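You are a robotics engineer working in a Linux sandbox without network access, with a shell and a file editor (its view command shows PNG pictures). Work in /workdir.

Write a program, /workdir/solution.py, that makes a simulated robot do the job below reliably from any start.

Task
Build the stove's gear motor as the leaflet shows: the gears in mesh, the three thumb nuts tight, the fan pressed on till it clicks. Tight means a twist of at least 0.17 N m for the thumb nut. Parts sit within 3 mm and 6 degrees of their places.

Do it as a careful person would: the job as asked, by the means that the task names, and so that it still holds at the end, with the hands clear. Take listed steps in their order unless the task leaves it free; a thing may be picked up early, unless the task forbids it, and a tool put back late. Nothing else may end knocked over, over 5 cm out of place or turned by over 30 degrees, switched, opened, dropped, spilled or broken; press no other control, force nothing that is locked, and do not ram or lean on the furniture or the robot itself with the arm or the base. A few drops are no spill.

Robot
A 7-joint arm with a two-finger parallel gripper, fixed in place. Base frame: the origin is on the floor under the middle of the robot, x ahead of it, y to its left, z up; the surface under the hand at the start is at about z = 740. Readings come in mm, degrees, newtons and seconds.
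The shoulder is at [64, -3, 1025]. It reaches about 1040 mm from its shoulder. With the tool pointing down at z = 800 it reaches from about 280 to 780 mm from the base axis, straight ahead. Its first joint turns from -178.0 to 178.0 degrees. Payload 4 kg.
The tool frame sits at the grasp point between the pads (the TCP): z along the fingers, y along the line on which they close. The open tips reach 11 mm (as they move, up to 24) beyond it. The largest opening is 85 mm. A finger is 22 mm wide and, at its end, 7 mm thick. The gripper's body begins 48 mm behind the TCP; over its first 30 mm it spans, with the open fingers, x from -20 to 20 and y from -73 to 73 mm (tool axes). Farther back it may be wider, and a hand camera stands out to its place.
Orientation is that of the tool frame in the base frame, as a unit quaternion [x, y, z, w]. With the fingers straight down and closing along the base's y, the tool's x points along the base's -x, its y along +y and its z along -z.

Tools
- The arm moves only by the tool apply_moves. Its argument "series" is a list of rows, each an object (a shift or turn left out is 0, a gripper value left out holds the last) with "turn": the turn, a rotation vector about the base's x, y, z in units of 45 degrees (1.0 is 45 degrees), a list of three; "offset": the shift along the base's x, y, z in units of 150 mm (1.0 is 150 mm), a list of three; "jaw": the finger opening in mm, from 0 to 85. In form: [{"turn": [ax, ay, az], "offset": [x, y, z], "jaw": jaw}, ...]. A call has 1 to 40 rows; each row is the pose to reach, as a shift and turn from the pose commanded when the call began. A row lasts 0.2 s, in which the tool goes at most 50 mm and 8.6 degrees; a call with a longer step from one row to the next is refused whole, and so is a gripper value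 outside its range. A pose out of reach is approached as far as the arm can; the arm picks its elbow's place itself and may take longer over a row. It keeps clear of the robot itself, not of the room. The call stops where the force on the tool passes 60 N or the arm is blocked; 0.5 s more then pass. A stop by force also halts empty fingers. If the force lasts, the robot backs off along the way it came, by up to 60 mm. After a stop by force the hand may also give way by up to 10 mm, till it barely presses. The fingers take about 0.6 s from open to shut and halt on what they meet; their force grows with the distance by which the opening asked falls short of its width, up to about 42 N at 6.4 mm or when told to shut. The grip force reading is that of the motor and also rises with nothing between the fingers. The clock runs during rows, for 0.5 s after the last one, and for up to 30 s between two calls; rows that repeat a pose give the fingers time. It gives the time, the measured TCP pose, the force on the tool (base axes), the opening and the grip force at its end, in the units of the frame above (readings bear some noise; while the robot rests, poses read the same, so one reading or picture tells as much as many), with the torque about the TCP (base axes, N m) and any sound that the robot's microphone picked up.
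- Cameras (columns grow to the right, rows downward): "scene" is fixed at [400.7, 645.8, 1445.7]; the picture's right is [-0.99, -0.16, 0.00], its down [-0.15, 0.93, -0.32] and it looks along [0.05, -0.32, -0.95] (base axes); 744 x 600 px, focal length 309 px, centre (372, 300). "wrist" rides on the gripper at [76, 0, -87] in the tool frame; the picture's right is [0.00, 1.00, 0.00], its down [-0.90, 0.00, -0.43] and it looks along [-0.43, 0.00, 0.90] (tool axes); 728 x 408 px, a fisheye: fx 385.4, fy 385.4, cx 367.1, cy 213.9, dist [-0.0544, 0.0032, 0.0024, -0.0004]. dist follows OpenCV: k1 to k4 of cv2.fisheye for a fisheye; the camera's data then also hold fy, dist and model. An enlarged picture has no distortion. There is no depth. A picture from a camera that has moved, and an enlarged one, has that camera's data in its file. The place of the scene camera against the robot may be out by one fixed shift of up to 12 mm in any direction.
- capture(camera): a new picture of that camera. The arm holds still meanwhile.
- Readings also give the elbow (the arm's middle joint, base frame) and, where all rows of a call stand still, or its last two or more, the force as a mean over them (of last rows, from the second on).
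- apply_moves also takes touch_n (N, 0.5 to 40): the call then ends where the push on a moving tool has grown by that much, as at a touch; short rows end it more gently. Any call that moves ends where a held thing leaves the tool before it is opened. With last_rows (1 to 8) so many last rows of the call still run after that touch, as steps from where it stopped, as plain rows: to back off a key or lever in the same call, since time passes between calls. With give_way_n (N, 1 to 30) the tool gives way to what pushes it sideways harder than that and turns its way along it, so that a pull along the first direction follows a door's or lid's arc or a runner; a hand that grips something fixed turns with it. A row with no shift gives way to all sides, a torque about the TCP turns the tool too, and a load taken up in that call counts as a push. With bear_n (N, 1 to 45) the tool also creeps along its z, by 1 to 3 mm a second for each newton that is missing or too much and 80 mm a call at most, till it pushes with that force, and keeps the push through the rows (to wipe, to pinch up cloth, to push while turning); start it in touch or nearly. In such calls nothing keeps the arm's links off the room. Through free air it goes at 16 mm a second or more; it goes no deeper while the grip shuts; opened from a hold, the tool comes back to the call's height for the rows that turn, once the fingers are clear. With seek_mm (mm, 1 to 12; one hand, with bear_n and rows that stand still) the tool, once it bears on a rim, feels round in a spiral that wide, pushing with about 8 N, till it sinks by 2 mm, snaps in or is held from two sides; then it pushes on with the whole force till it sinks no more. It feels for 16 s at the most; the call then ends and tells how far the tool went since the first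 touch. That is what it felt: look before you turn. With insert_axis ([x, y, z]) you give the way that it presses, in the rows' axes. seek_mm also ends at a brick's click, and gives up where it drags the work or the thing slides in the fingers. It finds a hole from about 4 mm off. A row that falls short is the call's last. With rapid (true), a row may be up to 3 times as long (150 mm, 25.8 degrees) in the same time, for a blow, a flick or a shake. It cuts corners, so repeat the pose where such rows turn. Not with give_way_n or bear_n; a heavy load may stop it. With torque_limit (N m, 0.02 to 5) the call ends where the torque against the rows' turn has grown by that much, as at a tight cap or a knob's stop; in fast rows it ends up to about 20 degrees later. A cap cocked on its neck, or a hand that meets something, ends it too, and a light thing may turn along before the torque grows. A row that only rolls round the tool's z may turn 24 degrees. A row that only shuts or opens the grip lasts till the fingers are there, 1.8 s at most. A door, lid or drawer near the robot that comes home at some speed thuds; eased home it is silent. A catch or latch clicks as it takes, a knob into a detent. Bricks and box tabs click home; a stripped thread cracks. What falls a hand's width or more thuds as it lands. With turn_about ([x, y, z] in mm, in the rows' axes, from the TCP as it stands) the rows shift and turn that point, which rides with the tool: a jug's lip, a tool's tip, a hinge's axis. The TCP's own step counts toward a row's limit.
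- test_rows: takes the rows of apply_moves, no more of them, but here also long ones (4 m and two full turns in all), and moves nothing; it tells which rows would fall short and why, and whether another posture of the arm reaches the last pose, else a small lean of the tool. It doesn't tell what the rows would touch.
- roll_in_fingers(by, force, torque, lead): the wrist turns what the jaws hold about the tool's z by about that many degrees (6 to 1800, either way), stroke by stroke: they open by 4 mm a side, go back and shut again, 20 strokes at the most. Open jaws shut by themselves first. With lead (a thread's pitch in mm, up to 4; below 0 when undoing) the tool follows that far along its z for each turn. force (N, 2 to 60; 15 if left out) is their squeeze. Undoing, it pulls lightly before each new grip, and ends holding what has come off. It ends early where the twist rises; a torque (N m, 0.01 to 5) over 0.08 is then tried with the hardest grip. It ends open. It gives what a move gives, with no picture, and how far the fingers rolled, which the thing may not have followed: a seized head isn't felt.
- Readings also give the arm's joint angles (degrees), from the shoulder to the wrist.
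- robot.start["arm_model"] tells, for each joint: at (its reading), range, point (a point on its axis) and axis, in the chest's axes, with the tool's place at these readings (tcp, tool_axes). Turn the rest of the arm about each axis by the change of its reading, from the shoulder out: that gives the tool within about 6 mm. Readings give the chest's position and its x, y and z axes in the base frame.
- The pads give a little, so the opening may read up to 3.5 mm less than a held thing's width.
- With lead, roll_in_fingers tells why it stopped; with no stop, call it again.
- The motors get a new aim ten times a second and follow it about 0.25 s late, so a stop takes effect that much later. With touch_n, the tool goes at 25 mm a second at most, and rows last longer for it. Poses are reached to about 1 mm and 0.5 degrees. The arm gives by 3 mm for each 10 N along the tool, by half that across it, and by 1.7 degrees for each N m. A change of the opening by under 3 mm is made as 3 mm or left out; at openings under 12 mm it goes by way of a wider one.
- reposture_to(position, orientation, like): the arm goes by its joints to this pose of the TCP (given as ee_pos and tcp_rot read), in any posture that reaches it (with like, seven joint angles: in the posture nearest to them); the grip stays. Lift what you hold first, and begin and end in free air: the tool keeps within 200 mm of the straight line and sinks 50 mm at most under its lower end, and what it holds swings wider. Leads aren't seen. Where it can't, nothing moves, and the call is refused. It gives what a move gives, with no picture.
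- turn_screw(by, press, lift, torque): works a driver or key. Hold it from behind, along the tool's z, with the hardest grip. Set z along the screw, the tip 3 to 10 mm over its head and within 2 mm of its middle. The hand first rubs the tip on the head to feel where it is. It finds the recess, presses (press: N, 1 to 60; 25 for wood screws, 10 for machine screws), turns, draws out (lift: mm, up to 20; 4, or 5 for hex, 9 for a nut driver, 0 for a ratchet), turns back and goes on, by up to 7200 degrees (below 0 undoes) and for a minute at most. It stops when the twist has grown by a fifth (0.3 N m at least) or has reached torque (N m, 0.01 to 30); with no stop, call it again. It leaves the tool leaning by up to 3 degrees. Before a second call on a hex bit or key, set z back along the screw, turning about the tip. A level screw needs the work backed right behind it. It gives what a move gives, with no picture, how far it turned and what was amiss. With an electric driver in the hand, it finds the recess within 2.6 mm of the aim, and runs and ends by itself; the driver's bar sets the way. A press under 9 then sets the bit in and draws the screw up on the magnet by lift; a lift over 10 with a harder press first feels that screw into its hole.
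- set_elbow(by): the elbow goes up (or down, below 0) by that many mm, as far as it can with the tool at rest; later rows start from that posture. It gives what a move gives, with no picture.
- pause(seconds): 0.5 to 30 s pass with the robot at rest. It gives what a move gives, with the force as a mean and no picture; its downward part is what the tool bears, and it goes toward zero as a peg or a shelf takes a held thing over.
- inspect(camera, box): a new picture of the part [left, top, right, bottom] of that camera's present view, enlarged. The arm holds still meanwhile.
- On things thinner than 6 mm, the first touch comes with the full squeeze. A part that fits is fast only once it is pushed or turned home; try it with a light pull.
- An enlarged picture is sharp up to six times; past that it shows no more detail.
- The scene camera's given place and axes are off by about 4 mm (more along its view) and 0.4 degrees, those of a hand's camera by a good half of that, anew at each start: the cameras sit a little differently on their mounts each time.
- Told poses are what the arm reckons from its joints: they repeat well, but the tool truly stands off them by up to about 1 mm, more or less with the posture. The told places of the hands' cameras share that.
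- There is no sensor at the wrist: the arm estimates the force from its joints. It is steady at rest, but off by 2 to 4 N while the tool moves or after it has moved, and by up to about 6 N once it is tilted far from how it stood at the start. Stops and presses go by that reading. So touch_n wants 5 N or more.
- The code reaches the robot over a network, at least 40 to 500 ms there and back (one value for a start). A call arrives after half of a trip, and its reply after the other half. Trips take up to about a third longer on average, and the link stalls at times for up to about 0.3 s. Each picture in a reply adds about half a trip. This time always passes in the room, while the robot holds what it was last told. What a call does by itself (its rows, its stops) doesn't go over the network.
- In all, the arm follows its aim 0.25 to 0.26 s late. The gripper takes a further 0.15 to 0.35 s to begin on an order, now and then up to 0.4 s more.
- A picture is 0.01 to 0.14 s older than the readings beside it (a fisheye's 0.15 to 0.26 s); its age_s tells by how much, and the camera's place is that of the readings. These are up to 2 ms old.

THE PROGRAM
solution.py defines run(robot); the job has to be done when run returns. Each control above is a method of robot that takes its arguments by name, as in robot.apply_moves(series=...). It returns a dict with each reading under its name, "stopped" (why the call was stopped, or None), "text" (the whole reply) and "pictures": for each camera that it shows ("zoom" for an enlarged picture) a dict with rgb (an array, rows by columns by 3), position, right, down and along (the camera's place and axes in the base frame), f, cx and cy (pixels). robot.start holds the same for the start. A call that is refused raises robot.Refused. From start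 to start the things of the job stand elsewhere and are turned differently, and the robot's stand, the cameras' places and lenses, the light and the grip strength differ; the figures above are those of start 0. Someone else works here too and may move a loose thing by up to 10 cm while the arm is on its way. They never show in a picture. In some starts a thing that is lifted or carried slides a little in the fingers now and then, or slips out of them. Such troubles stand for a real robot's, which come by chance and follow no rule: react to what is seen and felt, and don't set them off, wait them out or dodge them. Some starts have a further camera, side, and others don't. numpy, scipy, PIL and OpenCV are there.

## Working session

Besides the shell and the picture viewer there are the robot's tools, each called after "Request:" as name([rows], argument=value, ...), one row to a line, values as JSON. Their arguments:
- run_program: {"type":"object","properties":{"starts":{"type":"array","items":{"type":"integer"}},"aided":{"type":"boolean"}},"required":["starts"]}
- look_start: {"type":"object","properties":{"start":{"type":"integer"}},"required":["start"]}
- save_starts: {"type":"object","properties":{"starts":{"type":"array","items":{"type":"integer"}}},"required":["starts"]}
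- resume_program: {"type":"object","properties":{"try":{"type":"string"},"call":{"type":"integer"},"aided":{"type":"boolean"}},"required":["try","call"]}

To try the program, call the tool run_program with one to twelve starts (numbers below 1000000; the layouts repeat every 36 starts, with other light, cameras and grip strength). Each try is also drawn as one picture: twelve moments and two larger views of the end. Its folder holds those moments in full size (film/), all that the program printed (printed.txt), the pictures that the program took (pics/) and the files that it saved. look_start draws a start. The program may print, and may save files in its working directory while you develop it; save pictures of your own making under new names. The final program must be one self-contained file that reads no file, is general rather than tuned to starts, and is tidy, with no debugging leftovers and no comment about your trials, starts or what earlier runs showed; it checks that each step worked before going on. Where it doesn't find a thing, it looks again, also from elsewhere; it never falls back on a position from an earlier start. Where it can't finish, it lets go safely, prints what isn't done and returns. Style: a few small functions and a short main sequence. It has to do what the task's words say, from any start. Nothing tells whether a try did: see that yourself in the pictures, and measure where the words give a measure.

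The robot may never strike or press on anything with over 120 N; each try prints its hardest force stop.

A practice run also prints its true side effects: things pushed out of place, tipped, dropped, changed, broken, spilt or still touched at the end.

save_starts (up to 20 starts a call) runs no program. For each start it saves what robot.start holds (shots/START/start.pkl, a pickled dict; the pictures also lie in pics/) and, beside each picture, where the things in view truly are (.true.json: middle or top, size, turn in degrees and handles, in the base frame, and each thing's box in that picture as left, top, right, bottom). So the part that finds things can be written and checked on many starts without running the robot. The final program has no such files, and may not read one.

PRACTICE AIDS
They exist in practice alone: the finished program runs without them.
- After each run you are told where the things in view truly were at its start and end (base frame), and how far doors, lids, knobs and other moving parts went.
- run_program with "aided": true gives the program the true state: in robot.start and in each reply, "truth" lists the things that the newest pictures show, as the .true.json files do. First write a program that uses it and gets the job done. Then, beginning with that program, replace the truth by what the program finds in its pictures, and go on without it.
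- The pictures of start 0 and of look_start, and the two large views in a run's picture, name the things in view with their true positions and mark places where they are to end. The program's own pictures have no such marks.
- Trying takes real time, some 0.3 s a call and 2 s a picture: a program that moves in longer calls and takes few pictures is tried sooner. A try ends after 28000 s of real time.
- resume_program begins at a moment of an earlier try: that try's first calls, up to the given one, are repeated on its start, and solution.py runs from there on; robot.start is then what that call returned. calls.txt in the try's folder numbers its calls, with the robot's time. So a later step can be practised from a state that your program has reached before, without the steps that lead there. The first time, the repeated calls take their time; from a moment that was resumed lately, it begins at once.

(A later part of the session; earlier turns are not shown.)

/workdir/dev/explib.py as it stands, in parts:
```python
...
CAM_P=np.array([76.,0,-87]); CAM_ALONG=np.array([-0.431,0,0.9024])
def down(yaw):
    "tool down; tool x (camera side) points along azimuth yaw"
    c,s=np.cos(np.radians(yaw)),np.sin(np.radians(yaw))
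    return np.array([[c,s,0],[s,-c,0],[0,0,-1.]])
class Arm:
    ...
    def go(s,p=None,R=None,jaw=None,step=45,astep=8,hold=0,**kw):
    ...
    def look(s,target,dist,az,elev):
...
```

Request:
run_program(starts=[7])

```text
start 7: the program ran to its end; ended at 16 s after 20 calls; force stops 0; side effects: none; picture: runs/005_start7/film.png
truly, at the start (base frame, mm): flanged bush middle [479.0, -44.0, 751.0], turned 12.0 degrees; output gear middle [417.0, 15.0, 781.0], turned 160.0 degrees; brass gear middle [706.0, 160.0, 759.0], turned -177.0 degrees; nylon gear middle [626.0, -59.0, 760.0], turned 73.0 degrees; spacer sleeve middle [698.0, 221.0, 765.0], turned -40.0 degrees; spacer sleeve middle [710.0, 41.0, 765.0], turned -160.0 degrees; spacer sleeve middle [566.0, 67.0, 777.0], turned 178.0 degrees; motor rotor middle [589.0, 157.0, 792.0], turned -117.0 degrees; top plate middle [715.0, -505.0, 775.0], turned -91.0 degrees; motor coil middle [559.0, -390.0, 763.0], turned 76.0 degrees; bearing bridge middle [699.0, -234.0, 759.0], turned -178.0 degrees; thumb nut middle [397.0, -397.0, 747.0], turned 34.0 degrees; thumb nut middle [423.0, -585.0, 747.0], turned 131.0 degrees; thumb nut middle [625.0, -525.0, 759.0], turned 30.0 degrees; cooling fan middle [476.0, -696.0, 750.0], turned 56.0 degrees
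truly, at the end (base frame, mm): flanged bush middle [479.0, -44.0, 751.0], turned 12.0 degrees; output gear middle [417.0, 15.0, 781.0], turned 160.0 degrees; brass gear middle [706.0, 160.0, 759.0], turned -177.0 degrees; nylon gear middle [626.0, -59.0, 760.0], turned 73.0 degrees; spacer sleeve middle [698.0, 221.0, 765.0], turned -40.0 degrees; spacer sleeve middle [710.0, 41.0, 765.0], turned -160.0 degrees; spacer sleeve middle [566.0, 67.0, 777.0], turned 178.0 degrees; motor rotor middle [589.0, 157.0, 792.0], turned -117.0 degrees; top plate middle [715.0, -505.0, 775.0], turned -91.0 degrees; motor coil middle [559.0, -390.0, 763.0], turned 76.0 degrees; bearing bridge middle [699.0, -234.0, 759.0], turned -178.0 degrees; thumb nut middle [397.0, -397.0, 747.0], turned 34.0 degrees; thumb nut middle [423.0, -585.0, 747.0], turned 131.0 degrees; thumb nut middle [625.0, -525.0, 759.0], turned 30.0 degrees; cooling fan middle [476.0, -696.0, 750.0], turned 56.0 degrees; peg board middle [580.0, 95.0, 761.0], turned -90.0 degrees
```

```bash
cd /workdir; cat runs/005_start7/printed.txt; ls runs/005_start7/pics/*.png; cat > dev/mont.py <<'E'
import sys,cv2,numpy as np
out,cols=sys.argv[1],int(sys.argv[2]); sc=float(sys.argv[3])
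ims=[cv2.imread(f) for f in sys.argv[4:]]
h,w=ims[0].shape[:2]; h,w=int(h*sc),int(w*sc)
ims=[cv2.putText(cv2.resize(i,(w,h),interpolation=cv2.INTER_AREA),f.split('/')[-1][:14],(3,12),0,0.4,(255,0,255),1) for i,f in zip(ims,sys.argv[4:])]
while len(ims)%cols: ims.append(np.zeros_like(ims[0]))
cv2.imwrite(out,np.vstack([np.hstack(ims[i:i+cols]) for i in range(0,len(ims),cols)]))
E
python3 dev/mont.py view/a.png 3 0.9 $(ls runs/005_start7/pics/*zoom.png | head -9); python3 dev/mont.py view/b.png 2 1 $(ls runs/005_start7/pics/*.png | tail -6)
```

```text
runs/005_start7/pics/000_scene.png
runs/005_start7/pics/000_wrist.png
runs/005_start7/pics/003_wrist.png
runs/005_start7/pics/004_zoom.png
runs/005_start7/pics/005_zoom.png
runs/005_start7/pics/006_zoom.png
runs/005_start7/pics/007_zoom.png
runs/005_start7/pics/008_zoom.png
runs/005_start7/pics/009_zoom.png
runs/005_start7/pics/010_zoom.png
runs/005_start7/pics/011_zoom.png
runs/005_start7/pics/012_zoom.png
runs/005_start7/pics/014_wrist.png
runs/005_start7/pics/015_zoom.png
runs/005_start7/pics/018_wrist.png
runs/005_start7/pics/019_zoom.png
runs/005_start7/pics/021_wrist.png
runs/005_start7/pics/022_zoom.png
```

View /workdir/view/a.png

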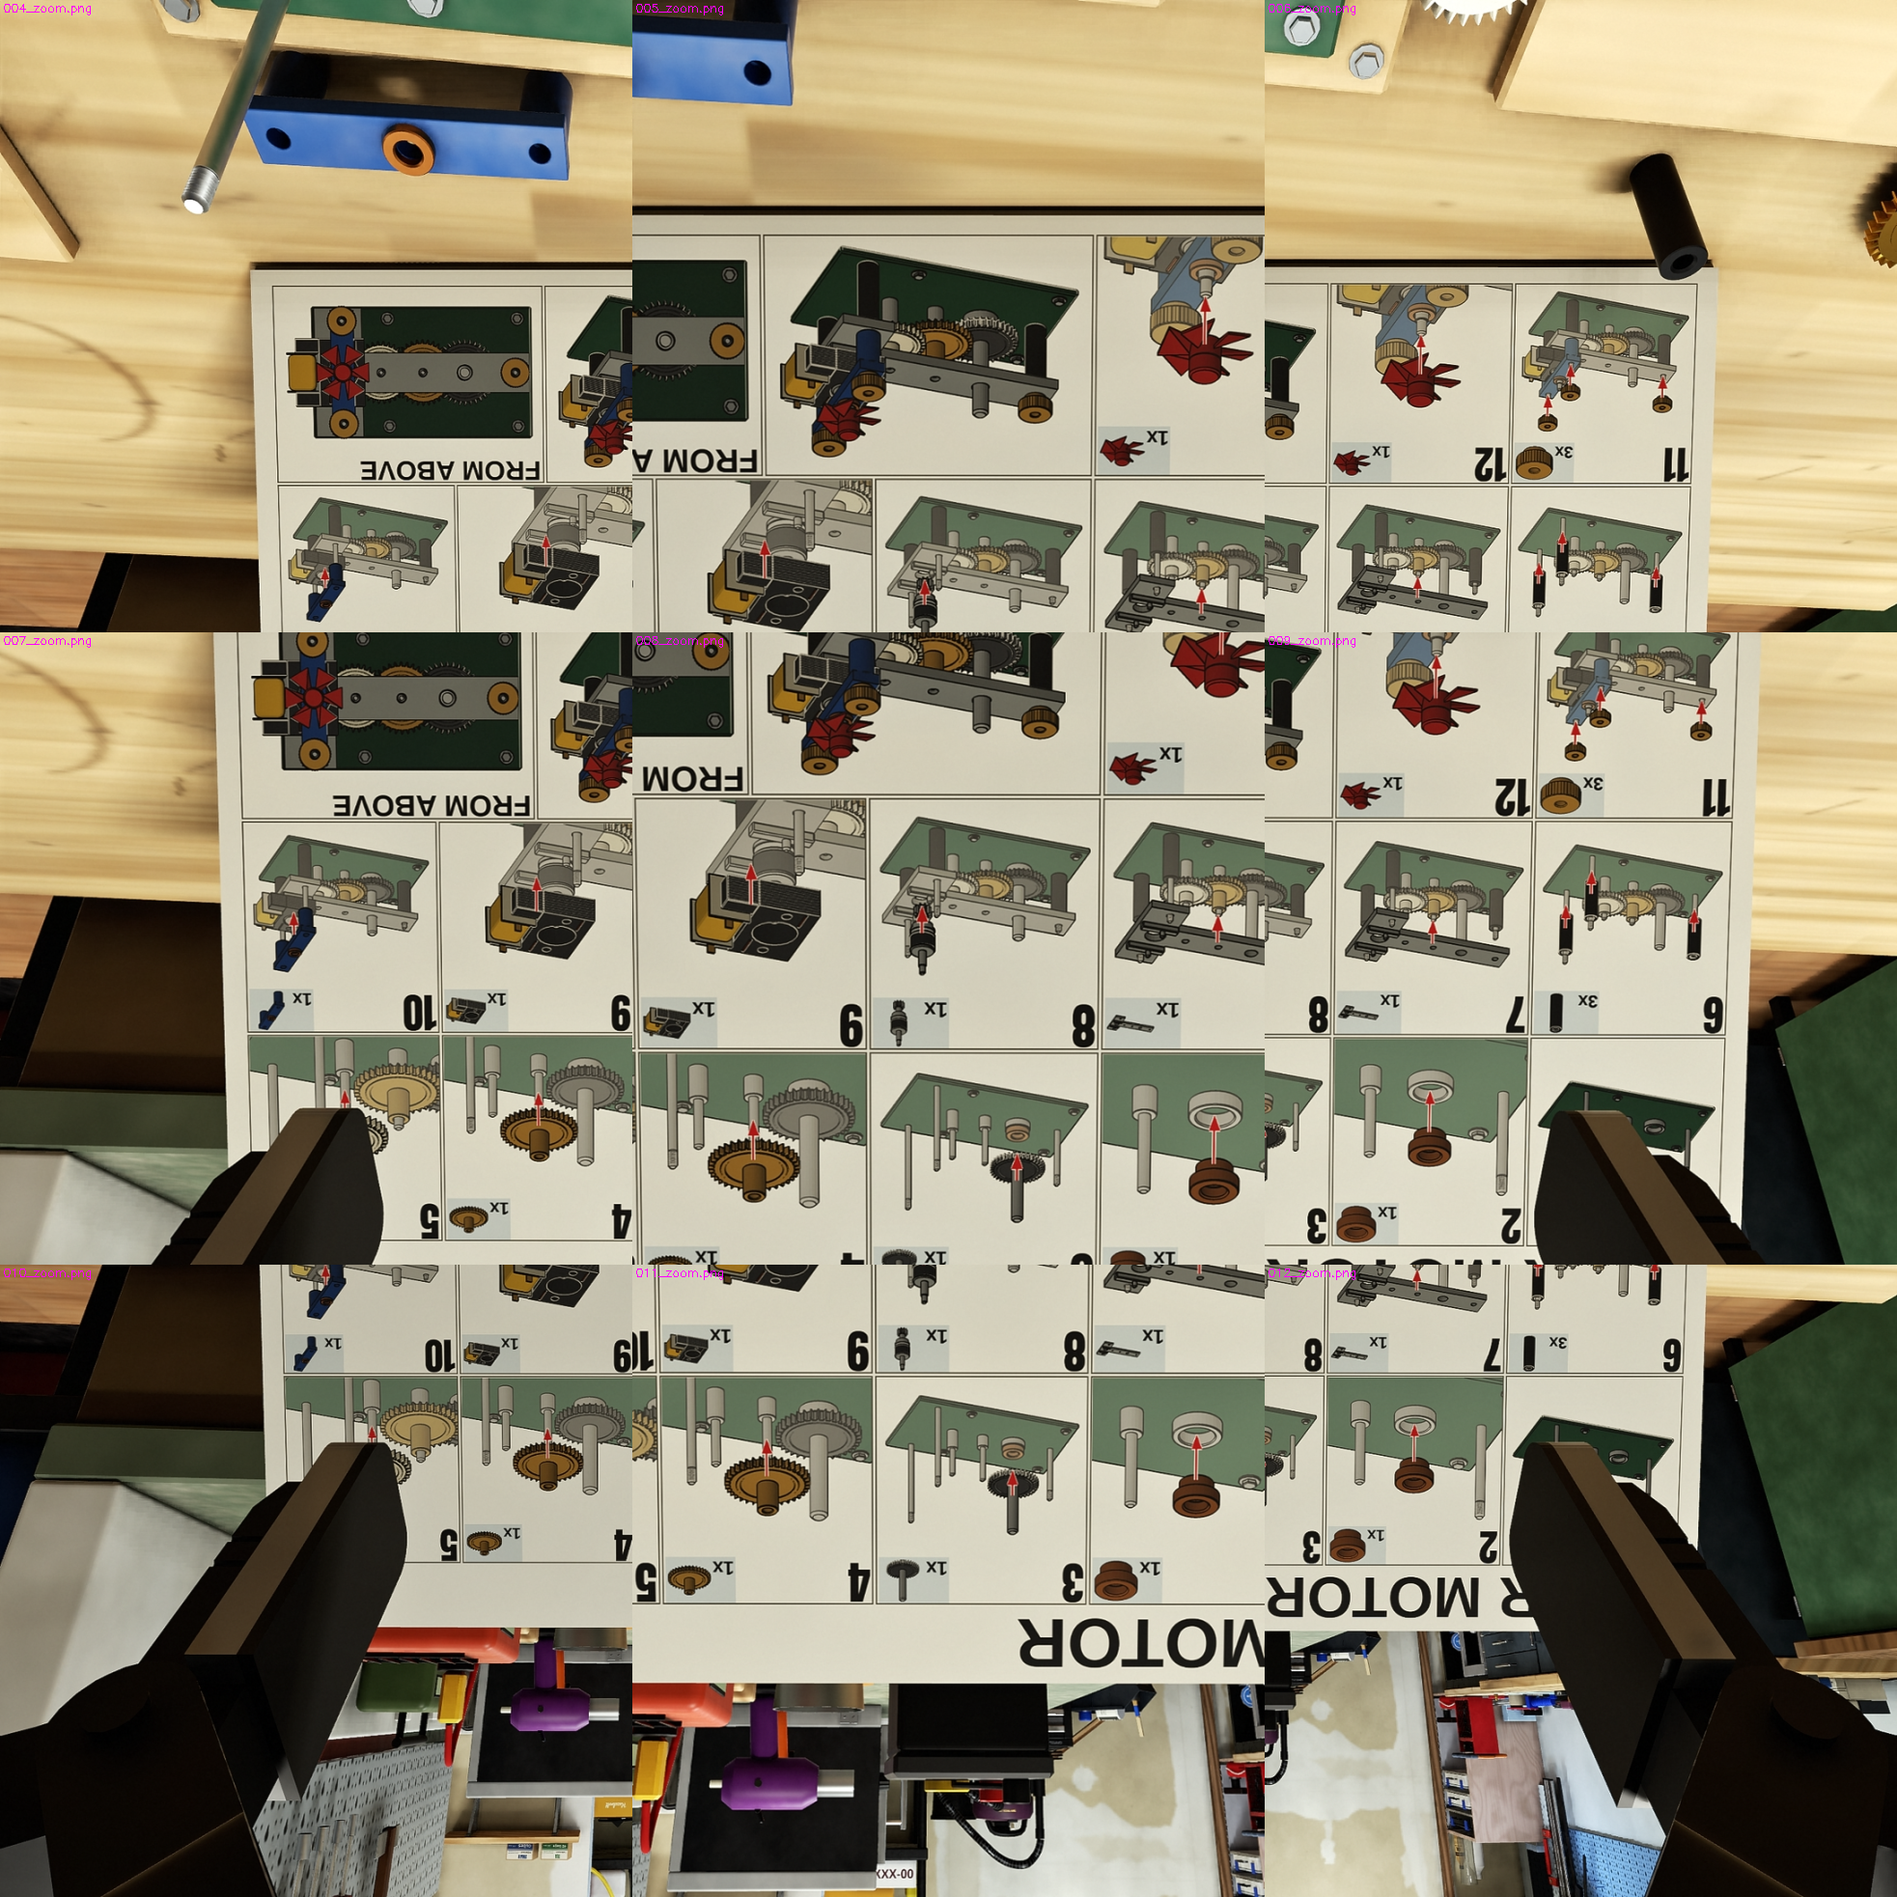

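View /workdir/view/b.png

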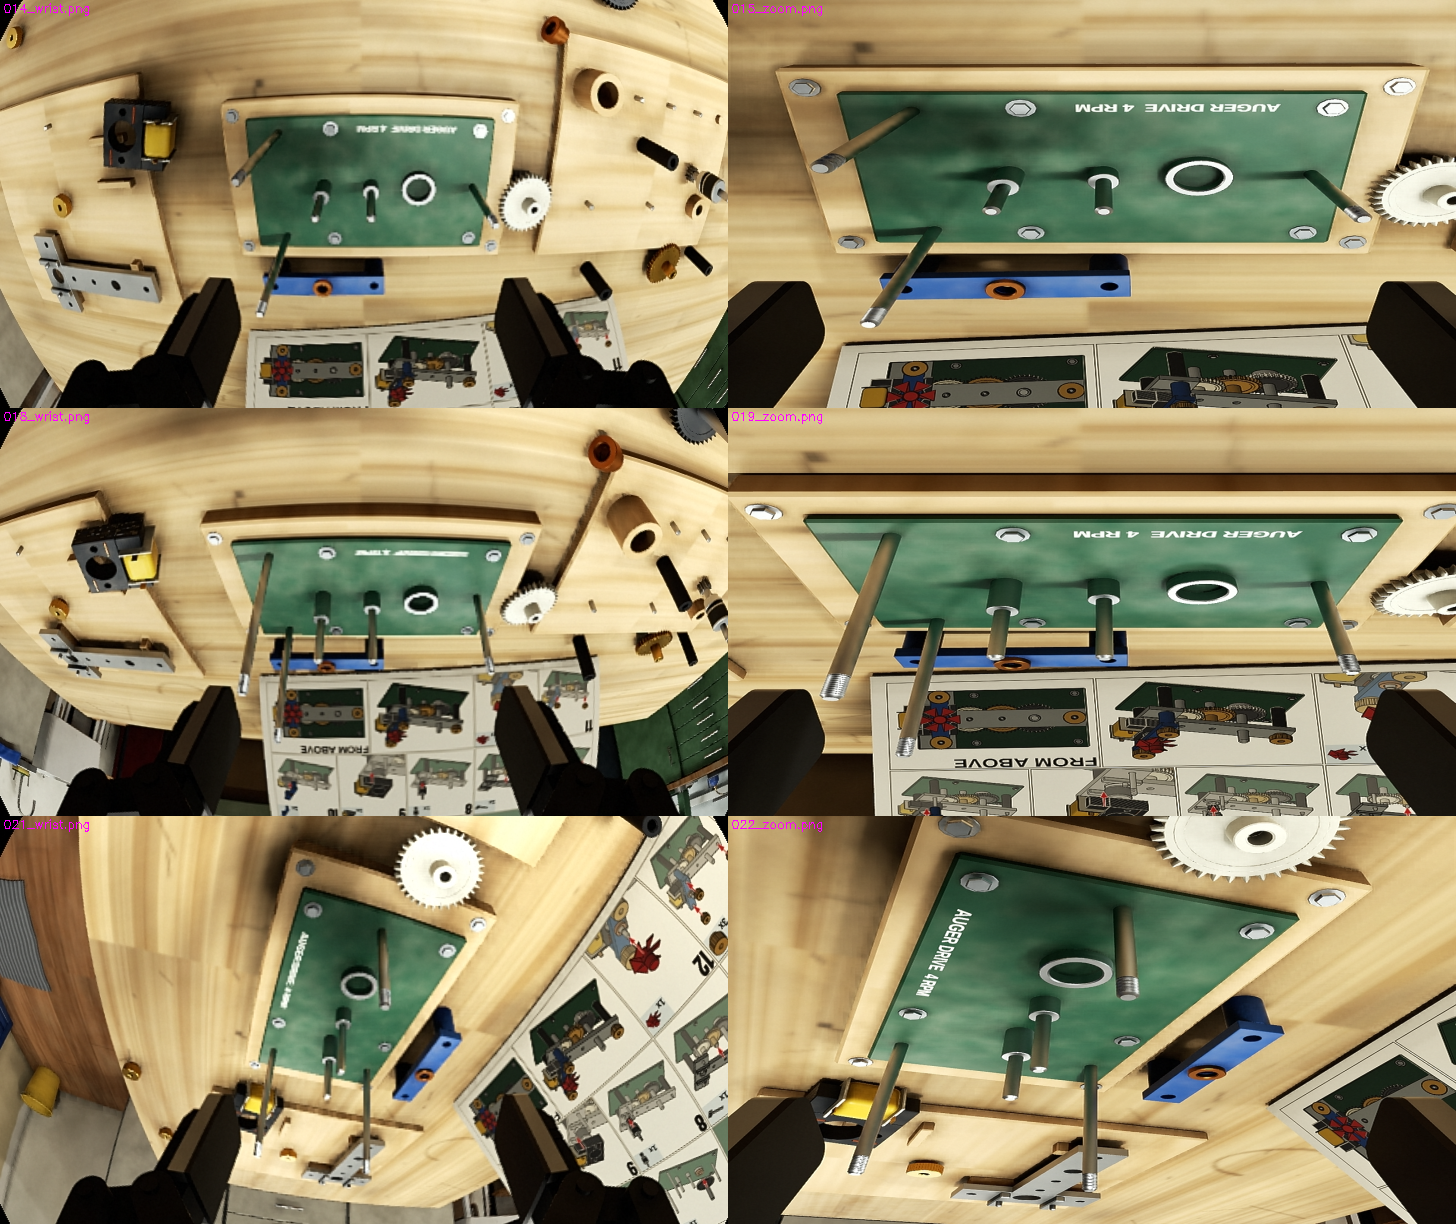

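```bash
cd /workdir; cat runs/005_start7/pics/00[3-8]_*.json; echo; cat > dev/e2.py <<'E'
def zoom_at(a,P,half):
    "zoom on world point P so that +-half mm is seen"
    c=a.p+a.R@CAM_P
    R=a.R; right=R@np.array([0,1.,0]); al=R@CAM_ALONG; dn=np.cross(al,right)
    d=np.array(P)-c; x,y,z=d@right,d@dn,d@al
    th=np.arctan2(np.hypot(x,y),z); k=385.4*th*(1-0.0544*th**2)/max(np.hypot(x,y),1e-9)
    u,v=367.1+k*x,213.9+k*y; w=385.4*half/np.linalg.norm(d)
    r=a.r.inspect(camera='wrist',box=[int(u-w),int(v-w),int(u+w),int(v+w)])
    return r['pictures']['zoom']
def run(robot):
    a=Arm(robot)
    T={t['name']+str(i):t for i,t in enumerate(robot.start['truth'])}
    print(T)
    for n,t in T.items():
        if n[:5] in('space','thumb') and n[-1] not in '43': continue
        c=np.array(t['centre']); h=max(t['size'])*0.62+4
        az=np.degrees(np.arctan2(c[1],c[0]))+180
        for daz,el,d in ((0,80,250),(0,45,250),(50,35,250),(-50,35,250)):
            a.look(c,d,az+daz,el)
            zoom_at(a,c,h)
            print(n,daz,el)
        a.go(a.p+[0,0,60])
E
cat dev/explib.py dev/e2.py > solution.py; python3 - <<'E'
import json
for s in range(36):
    th={}
    for c in ('scene','wrist'):
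        for t in json.load(open(f'/workdir/shots/{s}/pics/000_{c}.true.json'))['things']:
            th[(t['name'],tuple(t['centre']))]=t
    print(s,len([t for t in th.values() if 'board' not in t['name']]),[(t['name'].split()[0][:6]+t['name'].split()[1][:1],t['tilt']) for t in th.values() if t['tilt']>9])
E
```

```text
{"position": [503.6, -152.7, 1044.2], "right": [-0.0961, 0.9954, 0.0027], "down": [0.4526, 0.0414, 0.8908], "along": [0.8865, 0.0869, -0.4544], "f": 385.4, "cx": 367.1, "cy": 213.9, "fy": 385.4, "dist": [-0.0544, 0.0032, 0.0024, -0.0004], "model": "fisheye", "age_s": 0.186}{"position": [503.5, -152.5, 1044.1], "right": [-0.0953, 0.9955, 0.0014], "down": [0.4523, 0.0421, 0.8909], "along": [0.8867, 0.0855, -0.4542], "f": 956.3, "cx": 803.1, "cy": 687.3, "age_s": 0.17}{"position": [503.5, -152.4, 1044.1], "right": [-0.0955, 0.9954, 0.001], "down": [0.4523, 0.0426, 0.8909], "along": [0.8867, 0.0855, -0.4543], "f": 1170.6, "cx": 366.0, "cy": 708.5, "age_s": 0.177}{"position": [503.5, -152.3, 1044.2], "right": [-0.0956, 0.9954, 0.0008], "down": [0.4523, 0.0428, 0.8909], "along": [0.8867, 0.0855, -0.4543], "f": 972.3, "cx": -63.5, "cy": 690.1, "age_s": 0.161}{"position": [503.5, -152.3, 1044.3], "right": [-0.0956, 0.9954, 0.0007], "down": [0.4523, 0.0428, 0.8908], "along": [0.8867, 0.0855, -0.4543], "f": 1051.3, "cx": 810.1, "cy": 360.1, "age_s": 0.191}{"position": [503.6, -152.3, 1044.3], "right": [-0.0956, 0.9954, 0.0007], "down": [0.4523, 0.0428, 0.8908], "along": [0.8867, 0.0855, -0.4543], "f": 1252.5, "cx": 365.9, "cy": 359.9, "age_s": 0.175}
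0 15 [('motorc', 16), ('thumbn', 25)]
1 15 [('coolinf', 32)]
2 15 [('thumbn', 49), ('coolinf', 31)]
3 15 []
4 15 [('flangeb', 180), ('motorc', 11)]
5 15 []
6 15 [('motorc', 16)]
7 15 [('flangeb', 80), ('motorc', 15)]
8 15 []
9 15 [('spacers', 90)]
10 15 [('motorc', 14), ('bearinb', 88), ('coolinf', 21)]
11 15 [('nylong', 21), ('coolinf', 21)]
12 15 []
13 15 [('spacers', 90), ('thumbn', 63)]
14 15 [('brassg', 16)]
15 15 [('thumbn', 90)]
16 15 [('brassg', 17), ('spacers', 90)]
17 15 [('brassg', 14), ('thumbn', 54)]
18 15 []
19 15 [('spacers', 90), ('thumbn', 48)]
20 15 [('spacers', 90), ('thumbn', 53)]
21 15 [('outputg', 29), ('thumbn', 49)]
22 14 [('motorc', 20)]
23 15 []
24 15 []
25 15 []
26 15 [('thumbn', 90)]
27 15 [('spacers', 90), ('spacers', 64)]
28 15 [('motorc', 16), ('bearinb', 88)]
29 15 [('outputg', 111), ('spacers', 90)]
30 15 []
31 15 [('motorc', 32)]
32 15 [('flangeb', 90)]
33 15 []
34 15 [('motorc', 19)]
35 15 [('flangeb', 180), ('motorc', 23), ('bearinb', 11)]
```

Request:
run_program(starts=[25], aided=true)

```text
start 25: the program crashed; ended at 89 s after 56 calls; force stops 0; side effects: none; picture: runs/006_start25/film.png
truly, at the start (base frame, mm): flanged bush middle [443.0, 431.0, 747.0], turned 38.0 degrees; output gear middle [344.0, 601.0, 781.0], turned 138.0 degrees; brass gear middle [231.0, 380.0, 759.0], turned 2.0 degrees; nylon gear middle [286.0, 663.0, 755.0], turned -179.0 degrees; spacer sleeve middle [235.0, 533.0, 777.0], turned 43.0 degrees; spacer sleeve middle [197.0, 489.0, 777.0], turned 58.0 degrees; spacer sleeve middle [525.0, 548.0, 765.0], turned -44.0 degrees; motor rotor middle [605.0, 448.0, 780.0], turned -6.0 degrees; top plate middle [776.0, 159.0, 775.0], turned -48.0 degrees; motor coil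 middle [346.0, 287.0, 754.0], turned 45.0 degrees; bearing bridge middle [496.0, 173.0, 759.0], turned -152.0 degrees; thumb nut middle [759.0, -58.0, 759.0], turned -151.0 degrees; thumb nut middle [599.0, 203.0, 747.0], turned 176.0 degrees; thumb nut middle [633.0, 27.0, 759.0], turned 69.0 degrees; cooling fan middle [849.0, 42.0, 762.0], turned 53.0 degrees; peg board middle [268.0, 519.0, 761.0], turned -40.0 degrees
truly, at the end (base frame, mm): flanged bush middle [443.0, 431.0, 747.0], turned 38.0 degrees; output gear middle [344.0, 601.0, 781.0], turned 138.0 degrees; brass gear middle [231.0, 380.0, 759.0], turned 2.0 degrees; nylon gear middle [286.0, 663.0, 755.0], turned -179.0 degrees; spacer sleeve middle [235.0, 533.0, 777.0], turned 43.0 degrees; spacer sleeve middle [197.0, 489.0, 777.0], turned 58.0 degrees; spacer sleeve middle [525.0, 548.0, 765.0], turned -44.0 degrees; motor rotor middle [605.0, 448.0, 780.0], turned -6.0 degrees; top plate middle [776.0, 159.0, 775.0], turned -48.0 degrees; motor coil middle [346.0, 287.0, 754.0], turned 45.0 degrees; bearing bridge middle [496.0, 173.0, 759.0], turned -152.0 degrees; thumb nut middle [759.0, -58.0, 759.0], turned -151.0 degrees; thumb nut middle [599.0, 203.0, 747.0], turned 176.0 degrees; thumb nut middle [633.0, 27.0, 759.0], turned 69.0 degrees; cooling fan middle [849.0, 42.0, 762.0], turned 53.0 degrees; parts board middle [743.0, 87.0, 752.0], turned -48.0 degrees
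40.0, 779.0]}, 'thumb nut11': {'name': 'thumb nut', 'centre': [759.0, -58.0, 759.0], 'size': [25.0, 25.0, 15.0], 'yaw': -151.0, 'tilt': 0, 'foot_top_z': [752.0, 767.0]}, 'thumb nut12': {'name': 'thumb nut', 'centre': [599.0, 203.0, 747.0], 'size': [25.0, 25.0, 15.0], 'yaw': 176.0, 'tilt': 0, 'foot_top_z': [740.0, 755.0]}, 'thumb nut13': {'name': 'thumb nut', 'centre': [633.0, 27.0, 759.0], 'size': [25.0, 25.0, 15.0], 'yaw': 69.0, 'tilt': 0, 'foot_top_z': [752.0, 767.0]}, 'cooling fan14': {'name': 'cooling fan', 'centre': [849.0, 42.0, 762.0], 'size': [45.0, 47.0, 20.0], 'yaw': 53.0, 'tilt': 0, 'foot_top_z': [752.0, 772.0]}, 'peg board15': {'name': 'peg board', 'centre': [268.0, 519.0, 761.0], 'size': [260.0, 210.0, 42.0], 'yaw': -40.0, 'tilt': 0, 'foot_top_z': [740.0, 782.0]}}
flanged bush0 0 80
flanged bush0 0 45
short [450.04000671 335.43887176 852.04057431] [444.4 339.  853.2] None
flanged bush0 50 35
flanged bush0 -50 35
short [347.23881247 606.65850667 923.02994252] [347.1 583.9 921.1] None
output gear1 0 80
output gear1 0 45
short [377.10858657 511.08163469 886.04057431] [363.  516.  889.2] None
output gear1 50 35
output gear1 -50 35
brass gear2 0 80
brass gear2 0 45
brass gear2 50 35
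brass gear2 -50 35
short [288.58245949 668.98661064 897.02994252] [267.3 626.7 899.4] None
nylon gear3 0 80
nylon gear3 0 45
short [329.00292281 577.37150267 860.04057431] [312.4 580.7 862.9] None
nylon gear3 50 35
nylon gear3 -50 35
spacer sleeve4 0 80
spacer sleeve4 0 45
spacer sleeve4 50 35
spacer sleeve4 -50 35
short [610.23969585 451.87997312 922.02994252] [534.6 460.  924.6] None
motor rotor7 0 80
motor rotor7 0 45
short [599.18336625 352.35661185 885.04057431] [584.3 364.2 887.7] None
motor rotor7 50 35
motor rotor7 -50 35
short [782.38716534 160.30871042 917.02994252] [703.  249.3 924.9] None
Traceback (most recent call last):
  File "solution.py", line 61, in run
    zoom_at(a,c,h)
    ~~~~~~~^^^^^^^
  File "solution.py", line 49, in zoom_at
    r=a.r.inspect(camera='wrist',box=[int(u-w),int(v-w),int(u+w),int(v+w)])
Refused: 412 is not a number from 0 to 408
```

```bash
cd /workdir; python3 dev/mont.py view/a.png 4 0.5 $(ls runs/006_start25/pics/*zoom.png | head -24)
```

```text
(no output)
```

View /workdir/view/a.png

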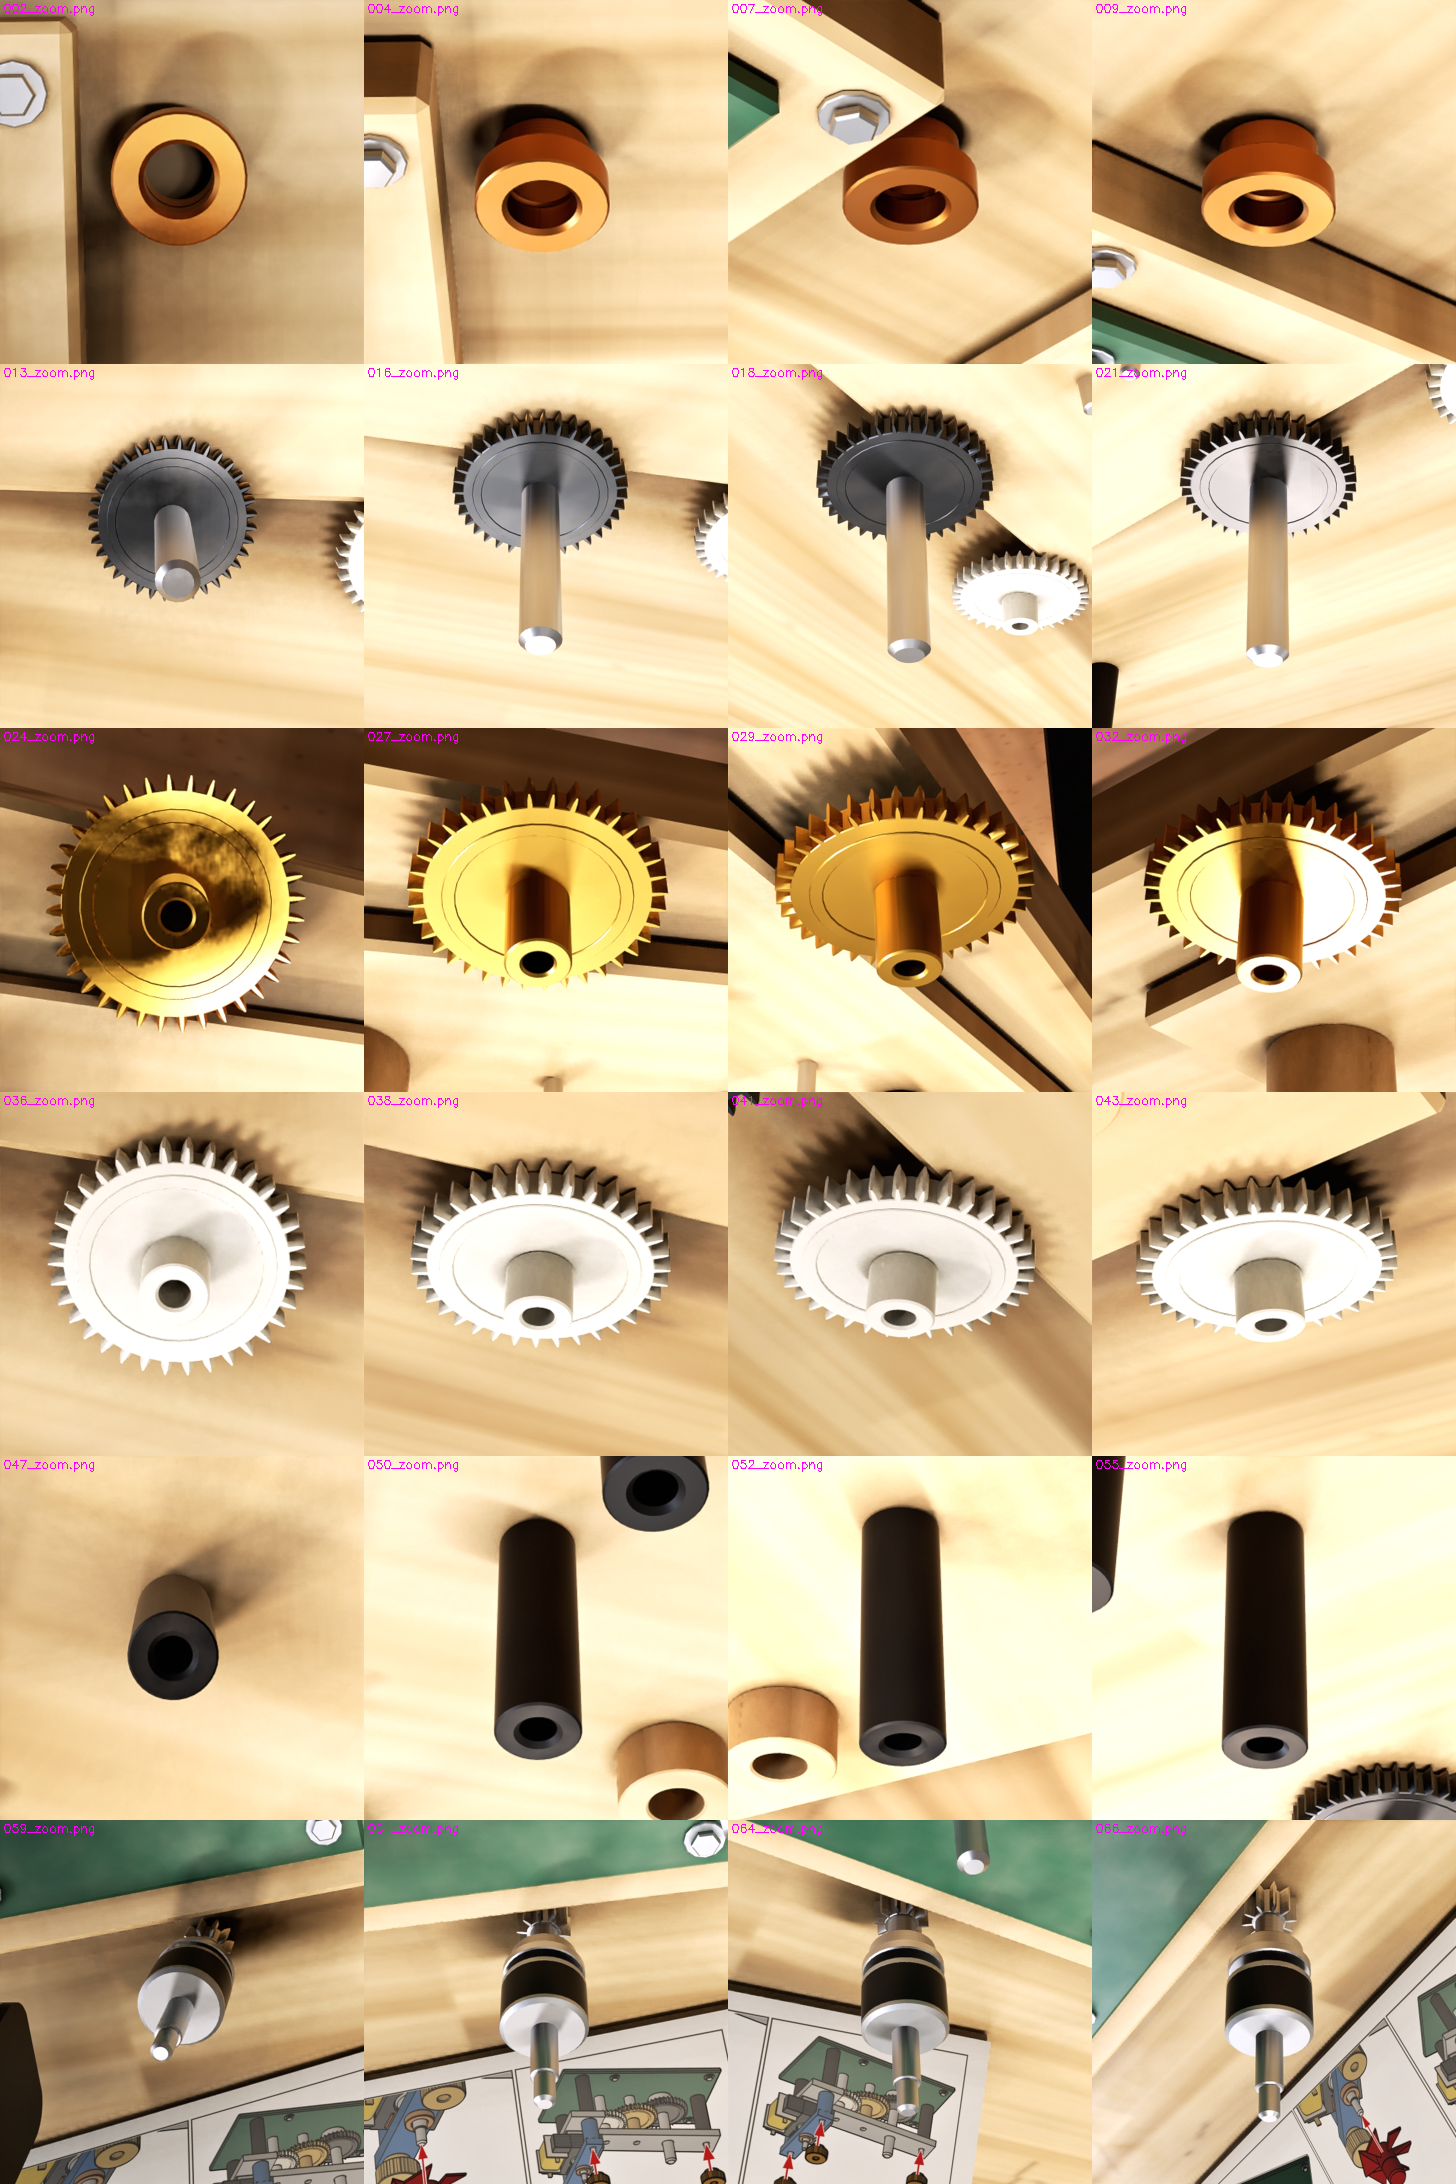

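```bash
cd /workdir
python3 - <<'E'
import json,numpy as np
for s in range(36):
    th={}
    for c in ('scene','wrist'):
        for t in json.load(open(f'/workdir/shots/{s}/pics/000_{c}.true.json'))['things']:
            th[(t['name'],tuple(t['centre']))]=t
    r={}
    for t in th.values(): r.setdefault(t['name'],[]).append(int(np.hypot(t['centre'][0]-60,t['centre'][1])))
    print(s,*[r.get(n) for n in('top plate','motor coil','bearing bridge','cooling fan','thumb nut')],'|',*[r.get(n) for n in('flanged bush','output gear','brass gear','nylon gear','motor rotor','spacer sleeve')])
E
```

```text
0 [716] [489] [676] [728] [773, 475, 588] | [425] [395] [767] [551] [319] [494, 586, 436]
1 [826] [710] [918] [839] [788, 513, 594] | [618] [438] [594] [719] [547] [462, 734, 521]
2 [650] [375] [591] [748] [689, 606, 610] | [433] [697] [593] [656] [521] [388, 430, 706]
3 [767] [823] [742] [682] [571, 620, 628] | [319] [773] [379] [560] [297] [389, 333, 613]
4 [693] [624] [351] [602] [448, 726, 447] | [505] [589] [715] [691] [355] [355, 435, 401]
5 [766] [445] [593] [600] [553, 764, 700] | [425] [721] [584] [693] [508] [427, 523, 724]
6 [664] [473] [345] [760] [565, 556, 766] | [643] [522] [381] [693] [468] [422, 390, 411]
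7 [827] [633] [680] [810] [520, 688, 771] | [421] [357] [665] [569] [551] [675, 651, 510]
8 [696] [794] [478] [659] [687, 684, 729] | [524] [395] [622] [657] [302] [526, 574, 334]
9 [702] [521] [382] [427] [540, 720, 560] | [761] [499] [719] [484] [759] [665, 608, 507]
10 [813] [568] [783] [861] [583, 767, 661] | [501] [431] [642] [471] [378] [453, 390, 560]
11 [630] [513] [484] [434] [452, 722, 619] | [626] [649] [371] [612] [661] [679, 655, 436]
12 [773] [477] [692] [836] [844, 635, 671] | [354] [641] [720] [664] [458] [685, 471, 391]
13 [766] [704] [536] [850] [844, 604, 814] | [475] [560] [459] [401] [361] [370, 649, 599]
14 [779] [714] [633] [436] [709, 786, 748] | [712] [709] [610] [416] [468] [576, 628, 540]
15 [702] [362] [818] [417] [344, 748, 614] | [619] [416] [271] [559] [342] [342, 432, 524]
16 [599] [580] [676] [388] [298, 651, 540] | [518] [679] [558] [668] [588] [414, 627, 422]
17 [693] [451] [596] [715] [638, 484, 671] | [690] [572] [666] [660] [440] [480, 520, 627]
18 [621] [419] [399] [578] [387, 653, 503] | [683] [470] [752] [606] [328] [472, 674, 662]
19 [667] [478] [335] [762] [475, 456, 396] | [390] [529] [642] [474] [390] [551, 275, 321]
20 [626] [440] [596] [651] [390, 484, 601] | [587] [591] [721] [372] [376] [638, 518, 382]
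21 [612] [557] [587] [683] [368, 438, 492] | [334] [547] [551] [591] [261] [327, 628, 583]
22 [674] [500] [467] [639] [521, 759, 749] | None [597] [670] [401] [735] [654, 420, 597]
23 [869] [468] [878] [626] [689, 545, 613] | [731] [529] [471] [484] [553] [434, 389, 746]
24 [649] [441] [367] [522] [719, 498, 746] | [615] [348] [623] [399] [303] [378, 502, 414]
25 [733] [405] [469] [790] [701, 575, 573] | [576] [664] [416] [700] [705] [560, 507, 718]
26 [741] [610] [736] [453] [686, 530, 824] | [311] [651] [537] [466] [370] [323, 494, 425]
27 [746] [527] [672] [823] [704, 613, 505] | [491] [654] [686] [409] [569] [713, 350, 502]
28 [561] [605] [324] [414] [317, 448, 434] | [683] [675] [829] [429] [678] [575, 714, 748]
29 [672] [431] [379] [528] [730, 672, 708] | [618] [747] [415] [680] [739] [495, 455, 509]
30 [723] [385] [632] [682] [634, 485, 787] | [543] [418] [408] [353] [538] [644, 539, 329]
31 [635] [433] [667] [415] [485, 680, 547] | [608] [670] [255] [567] [296] [281, 450, 323]
32 [736] [806] [609] [472] [751, 515, 704] | [484] [696] [713] [677] [550] [564, 606, 691]
33 [614] [570] [486] [529] [379, 644, 485] | [255] [554] [598] [623] [498] [512, 546, 344]
34 [745] [542] [649] [688] [824, 647, 841] | [497] [713] [436] [670] [435] [599, 608, 466]
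35 [682] [638] [460] [720] [781, 774, 592] | [698] [640] [554] [366] [339] [602, 507, 429]
```

```bash
cd /workdir; cat >> dev/explib.py <<'E'
SH=np.array([60.,0,1025])
def unit(v): return v/np.linalg.norm(v)
def ang(a,b,ax): return np.degrees(np.arctan2(np.cross(a,b)@ax,a@b-(a@ax)*(b@ax)))
def ik(p,R):
    z=R[:,2]; d=p-309.5*z-SH; L=np.linalg.norm(d)
    if not 270<L<730: return None
    j1=np.arctan2(d[1],d[0]); n=np.array([-np.sin(j1),np.cos(j1),0]); out=np.array([np.cos(j1),np.sin(j1),0])
    j4=np.arccos((L*L-420.8**2-314.4**2)/(2*420.8*314.4))
    j2=np.arctan2(d@out,d[2])-np.arctan2(314.4*np.sin(j4),420.8+314.4*np.cos(j4))
    f=out*np.sin(j2+j4)+np.array([0,0,np.cos(j2+j4)])
    m=unit(np.cross(f,z))
    q=np.array([-np.degrees(j1),np.degrees(j2),0,np.degrees(j4),ang(n,m,-f),np.degrees(np.arccos(f@z)),ang(m,-R[:,1],-z)])
    q[0]*=-1
    if q[5]>114 or abs(q[6])>168 or abs(q[4])>168: return None
    return q
def look_pose(target,dist,az,elev):
    a,e=np.radians(az),np.radians(elev)
    back=np.array([np.cos(a)*np.cos(e),np.sin(a)*np.cos(e),np.sin(e)])
    R0=down(az); al=R0@CAM_ALONG; ax=R0[:,1]
    R1=Rot.from_rotvec(ax*np.arctan2(np.cross(al,-back)@ax,al@-back)).as_matrix()@R0
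    for roll in (0,20,-20,40,-40,60,-60,90,-90,130,-130,180):
        R=Rot.from_rotvec(back*np.radians(roll)).as_matrix()@R1
        p=np.array(target)+back*dist-R@CAM_P
        q=ik(p,R)
        if q is not None and (p-309*R[:,2])[2]>900 and (p-100*R[:,2])[2]>880: return p,R,q
def repose(a,p,R,q):
    if a.p[2]<950: a.go(a.p+[0,0,950-a.p[2]])
    hi=p.copy(); hi[2]=max(p[2],950)
    try:
        a.last=a.r.reposture_to(position=list(hi),orientation=list(Rot.from_matrix(R).as_quat()),like=list(q))
    except a.r.Refused as e:
        print('refused',e); return False
    a.go(p,R,hold=1)
    print(np.round(q),np.round(a.last['joint angles']),np.round(a.p-p,1),a.last['time'])
    return True
def zoom_at(a,P,half):
    c=a.p+a.R@CAM_P
    R=a.R; right=R@np.array([0,1.,0]); al=R@CAM_ALONG; dn=np.cross(al,right)
    d=np.array(P)-c; x,y,z=d@right,d@dn,d@al
    th=np.arctan2(np.hypot(x,y),z); k=385.4*th*(1-0.0544*th**2)/max(np.hypot(x,y),1e-9)
    u,v=367.1+k*x,213.9+k*y; w=385.4*half/np.linalg.norm(d)
    r=a.r.inspect(camera='wrist',box=[int(max(0,u-w)),int(max(0,v-w)),int(min(728,u+w)),int(min(408,v+w))])
    return r['pictures']['zoom']
E
cat > dev/e3.py <<'E'
def run(robot):
    a=Arm(robot)
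    sc=robot.start['pictures']['scene']
    P=np.array([450,-50,1000.]); 
    ray_=unit(P-sc['position'])
    # gripper portraits
    az=np.degrees(np.arctan2(ray_[1],ray_[0]))
    zt=unit(np.array([0,0,-1.])-ray_*(-ray_[2]))
    for nm,y in (('side',ray_),('front',np.cross(zt,ray_))):
        for sg in (1,-1):
            R=np.column_stack([np.cross(sg*y,zt),sg*y,zt]); p=P+zt*100
            q=ik(p,R)
            if q is not None: break
        else: print('no',nm); continue
        repose(a,p,R,q)
        for jaw in (85,30,0):
            a.go(jaw=jaw,hold=5)
            d=P-sc['position']; u=sc['cx']+sc['f']*(d@sc['right'])/(d@sc['along']); v=sc['cy']+sc['f']*(d@sc['down'])/(d@sc['along'])
            robot.inspect(camera='scene',box=[int(u-70),int(v-60),int(u+70),int(v+60)])
            print(nm,jaw,a.last['ee_pos'],a.last['tcp_rot'],a.last['grip_width'],a.last['grasp_force'])
            if nm=='front': robot.capture(camera='wrist')
    a.go(jaw=85,hold=3)
    seen=set()
    for t in robot.start['truth']:
        n=t['name']
        if n not in('top plate','motor coil','bearing bridge','thumb nut','cooling fan') or n in seen: continue
        seen.add(n)
        c=np.array(t['centre']); h=max(t['size'])*0.6+5
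        az=np.degrees(np.arctan2(c[1],c[0]))
        for daz,el,d in ((0,89,270),(0,55,250),(90,30,250),(-90,30,250),(160,25,250),(-140,45,250)):
            lp=look_pose(c,d,az+daz,el)
            if lp is None or not repose(a,*lp): print('skip',n,daz,el); continue
            zoom_at(a,c,h)
            print(n,daz,el)
E
cat dev/explib.py dev/e3.py > solution.py
```

```text
(no output)
```

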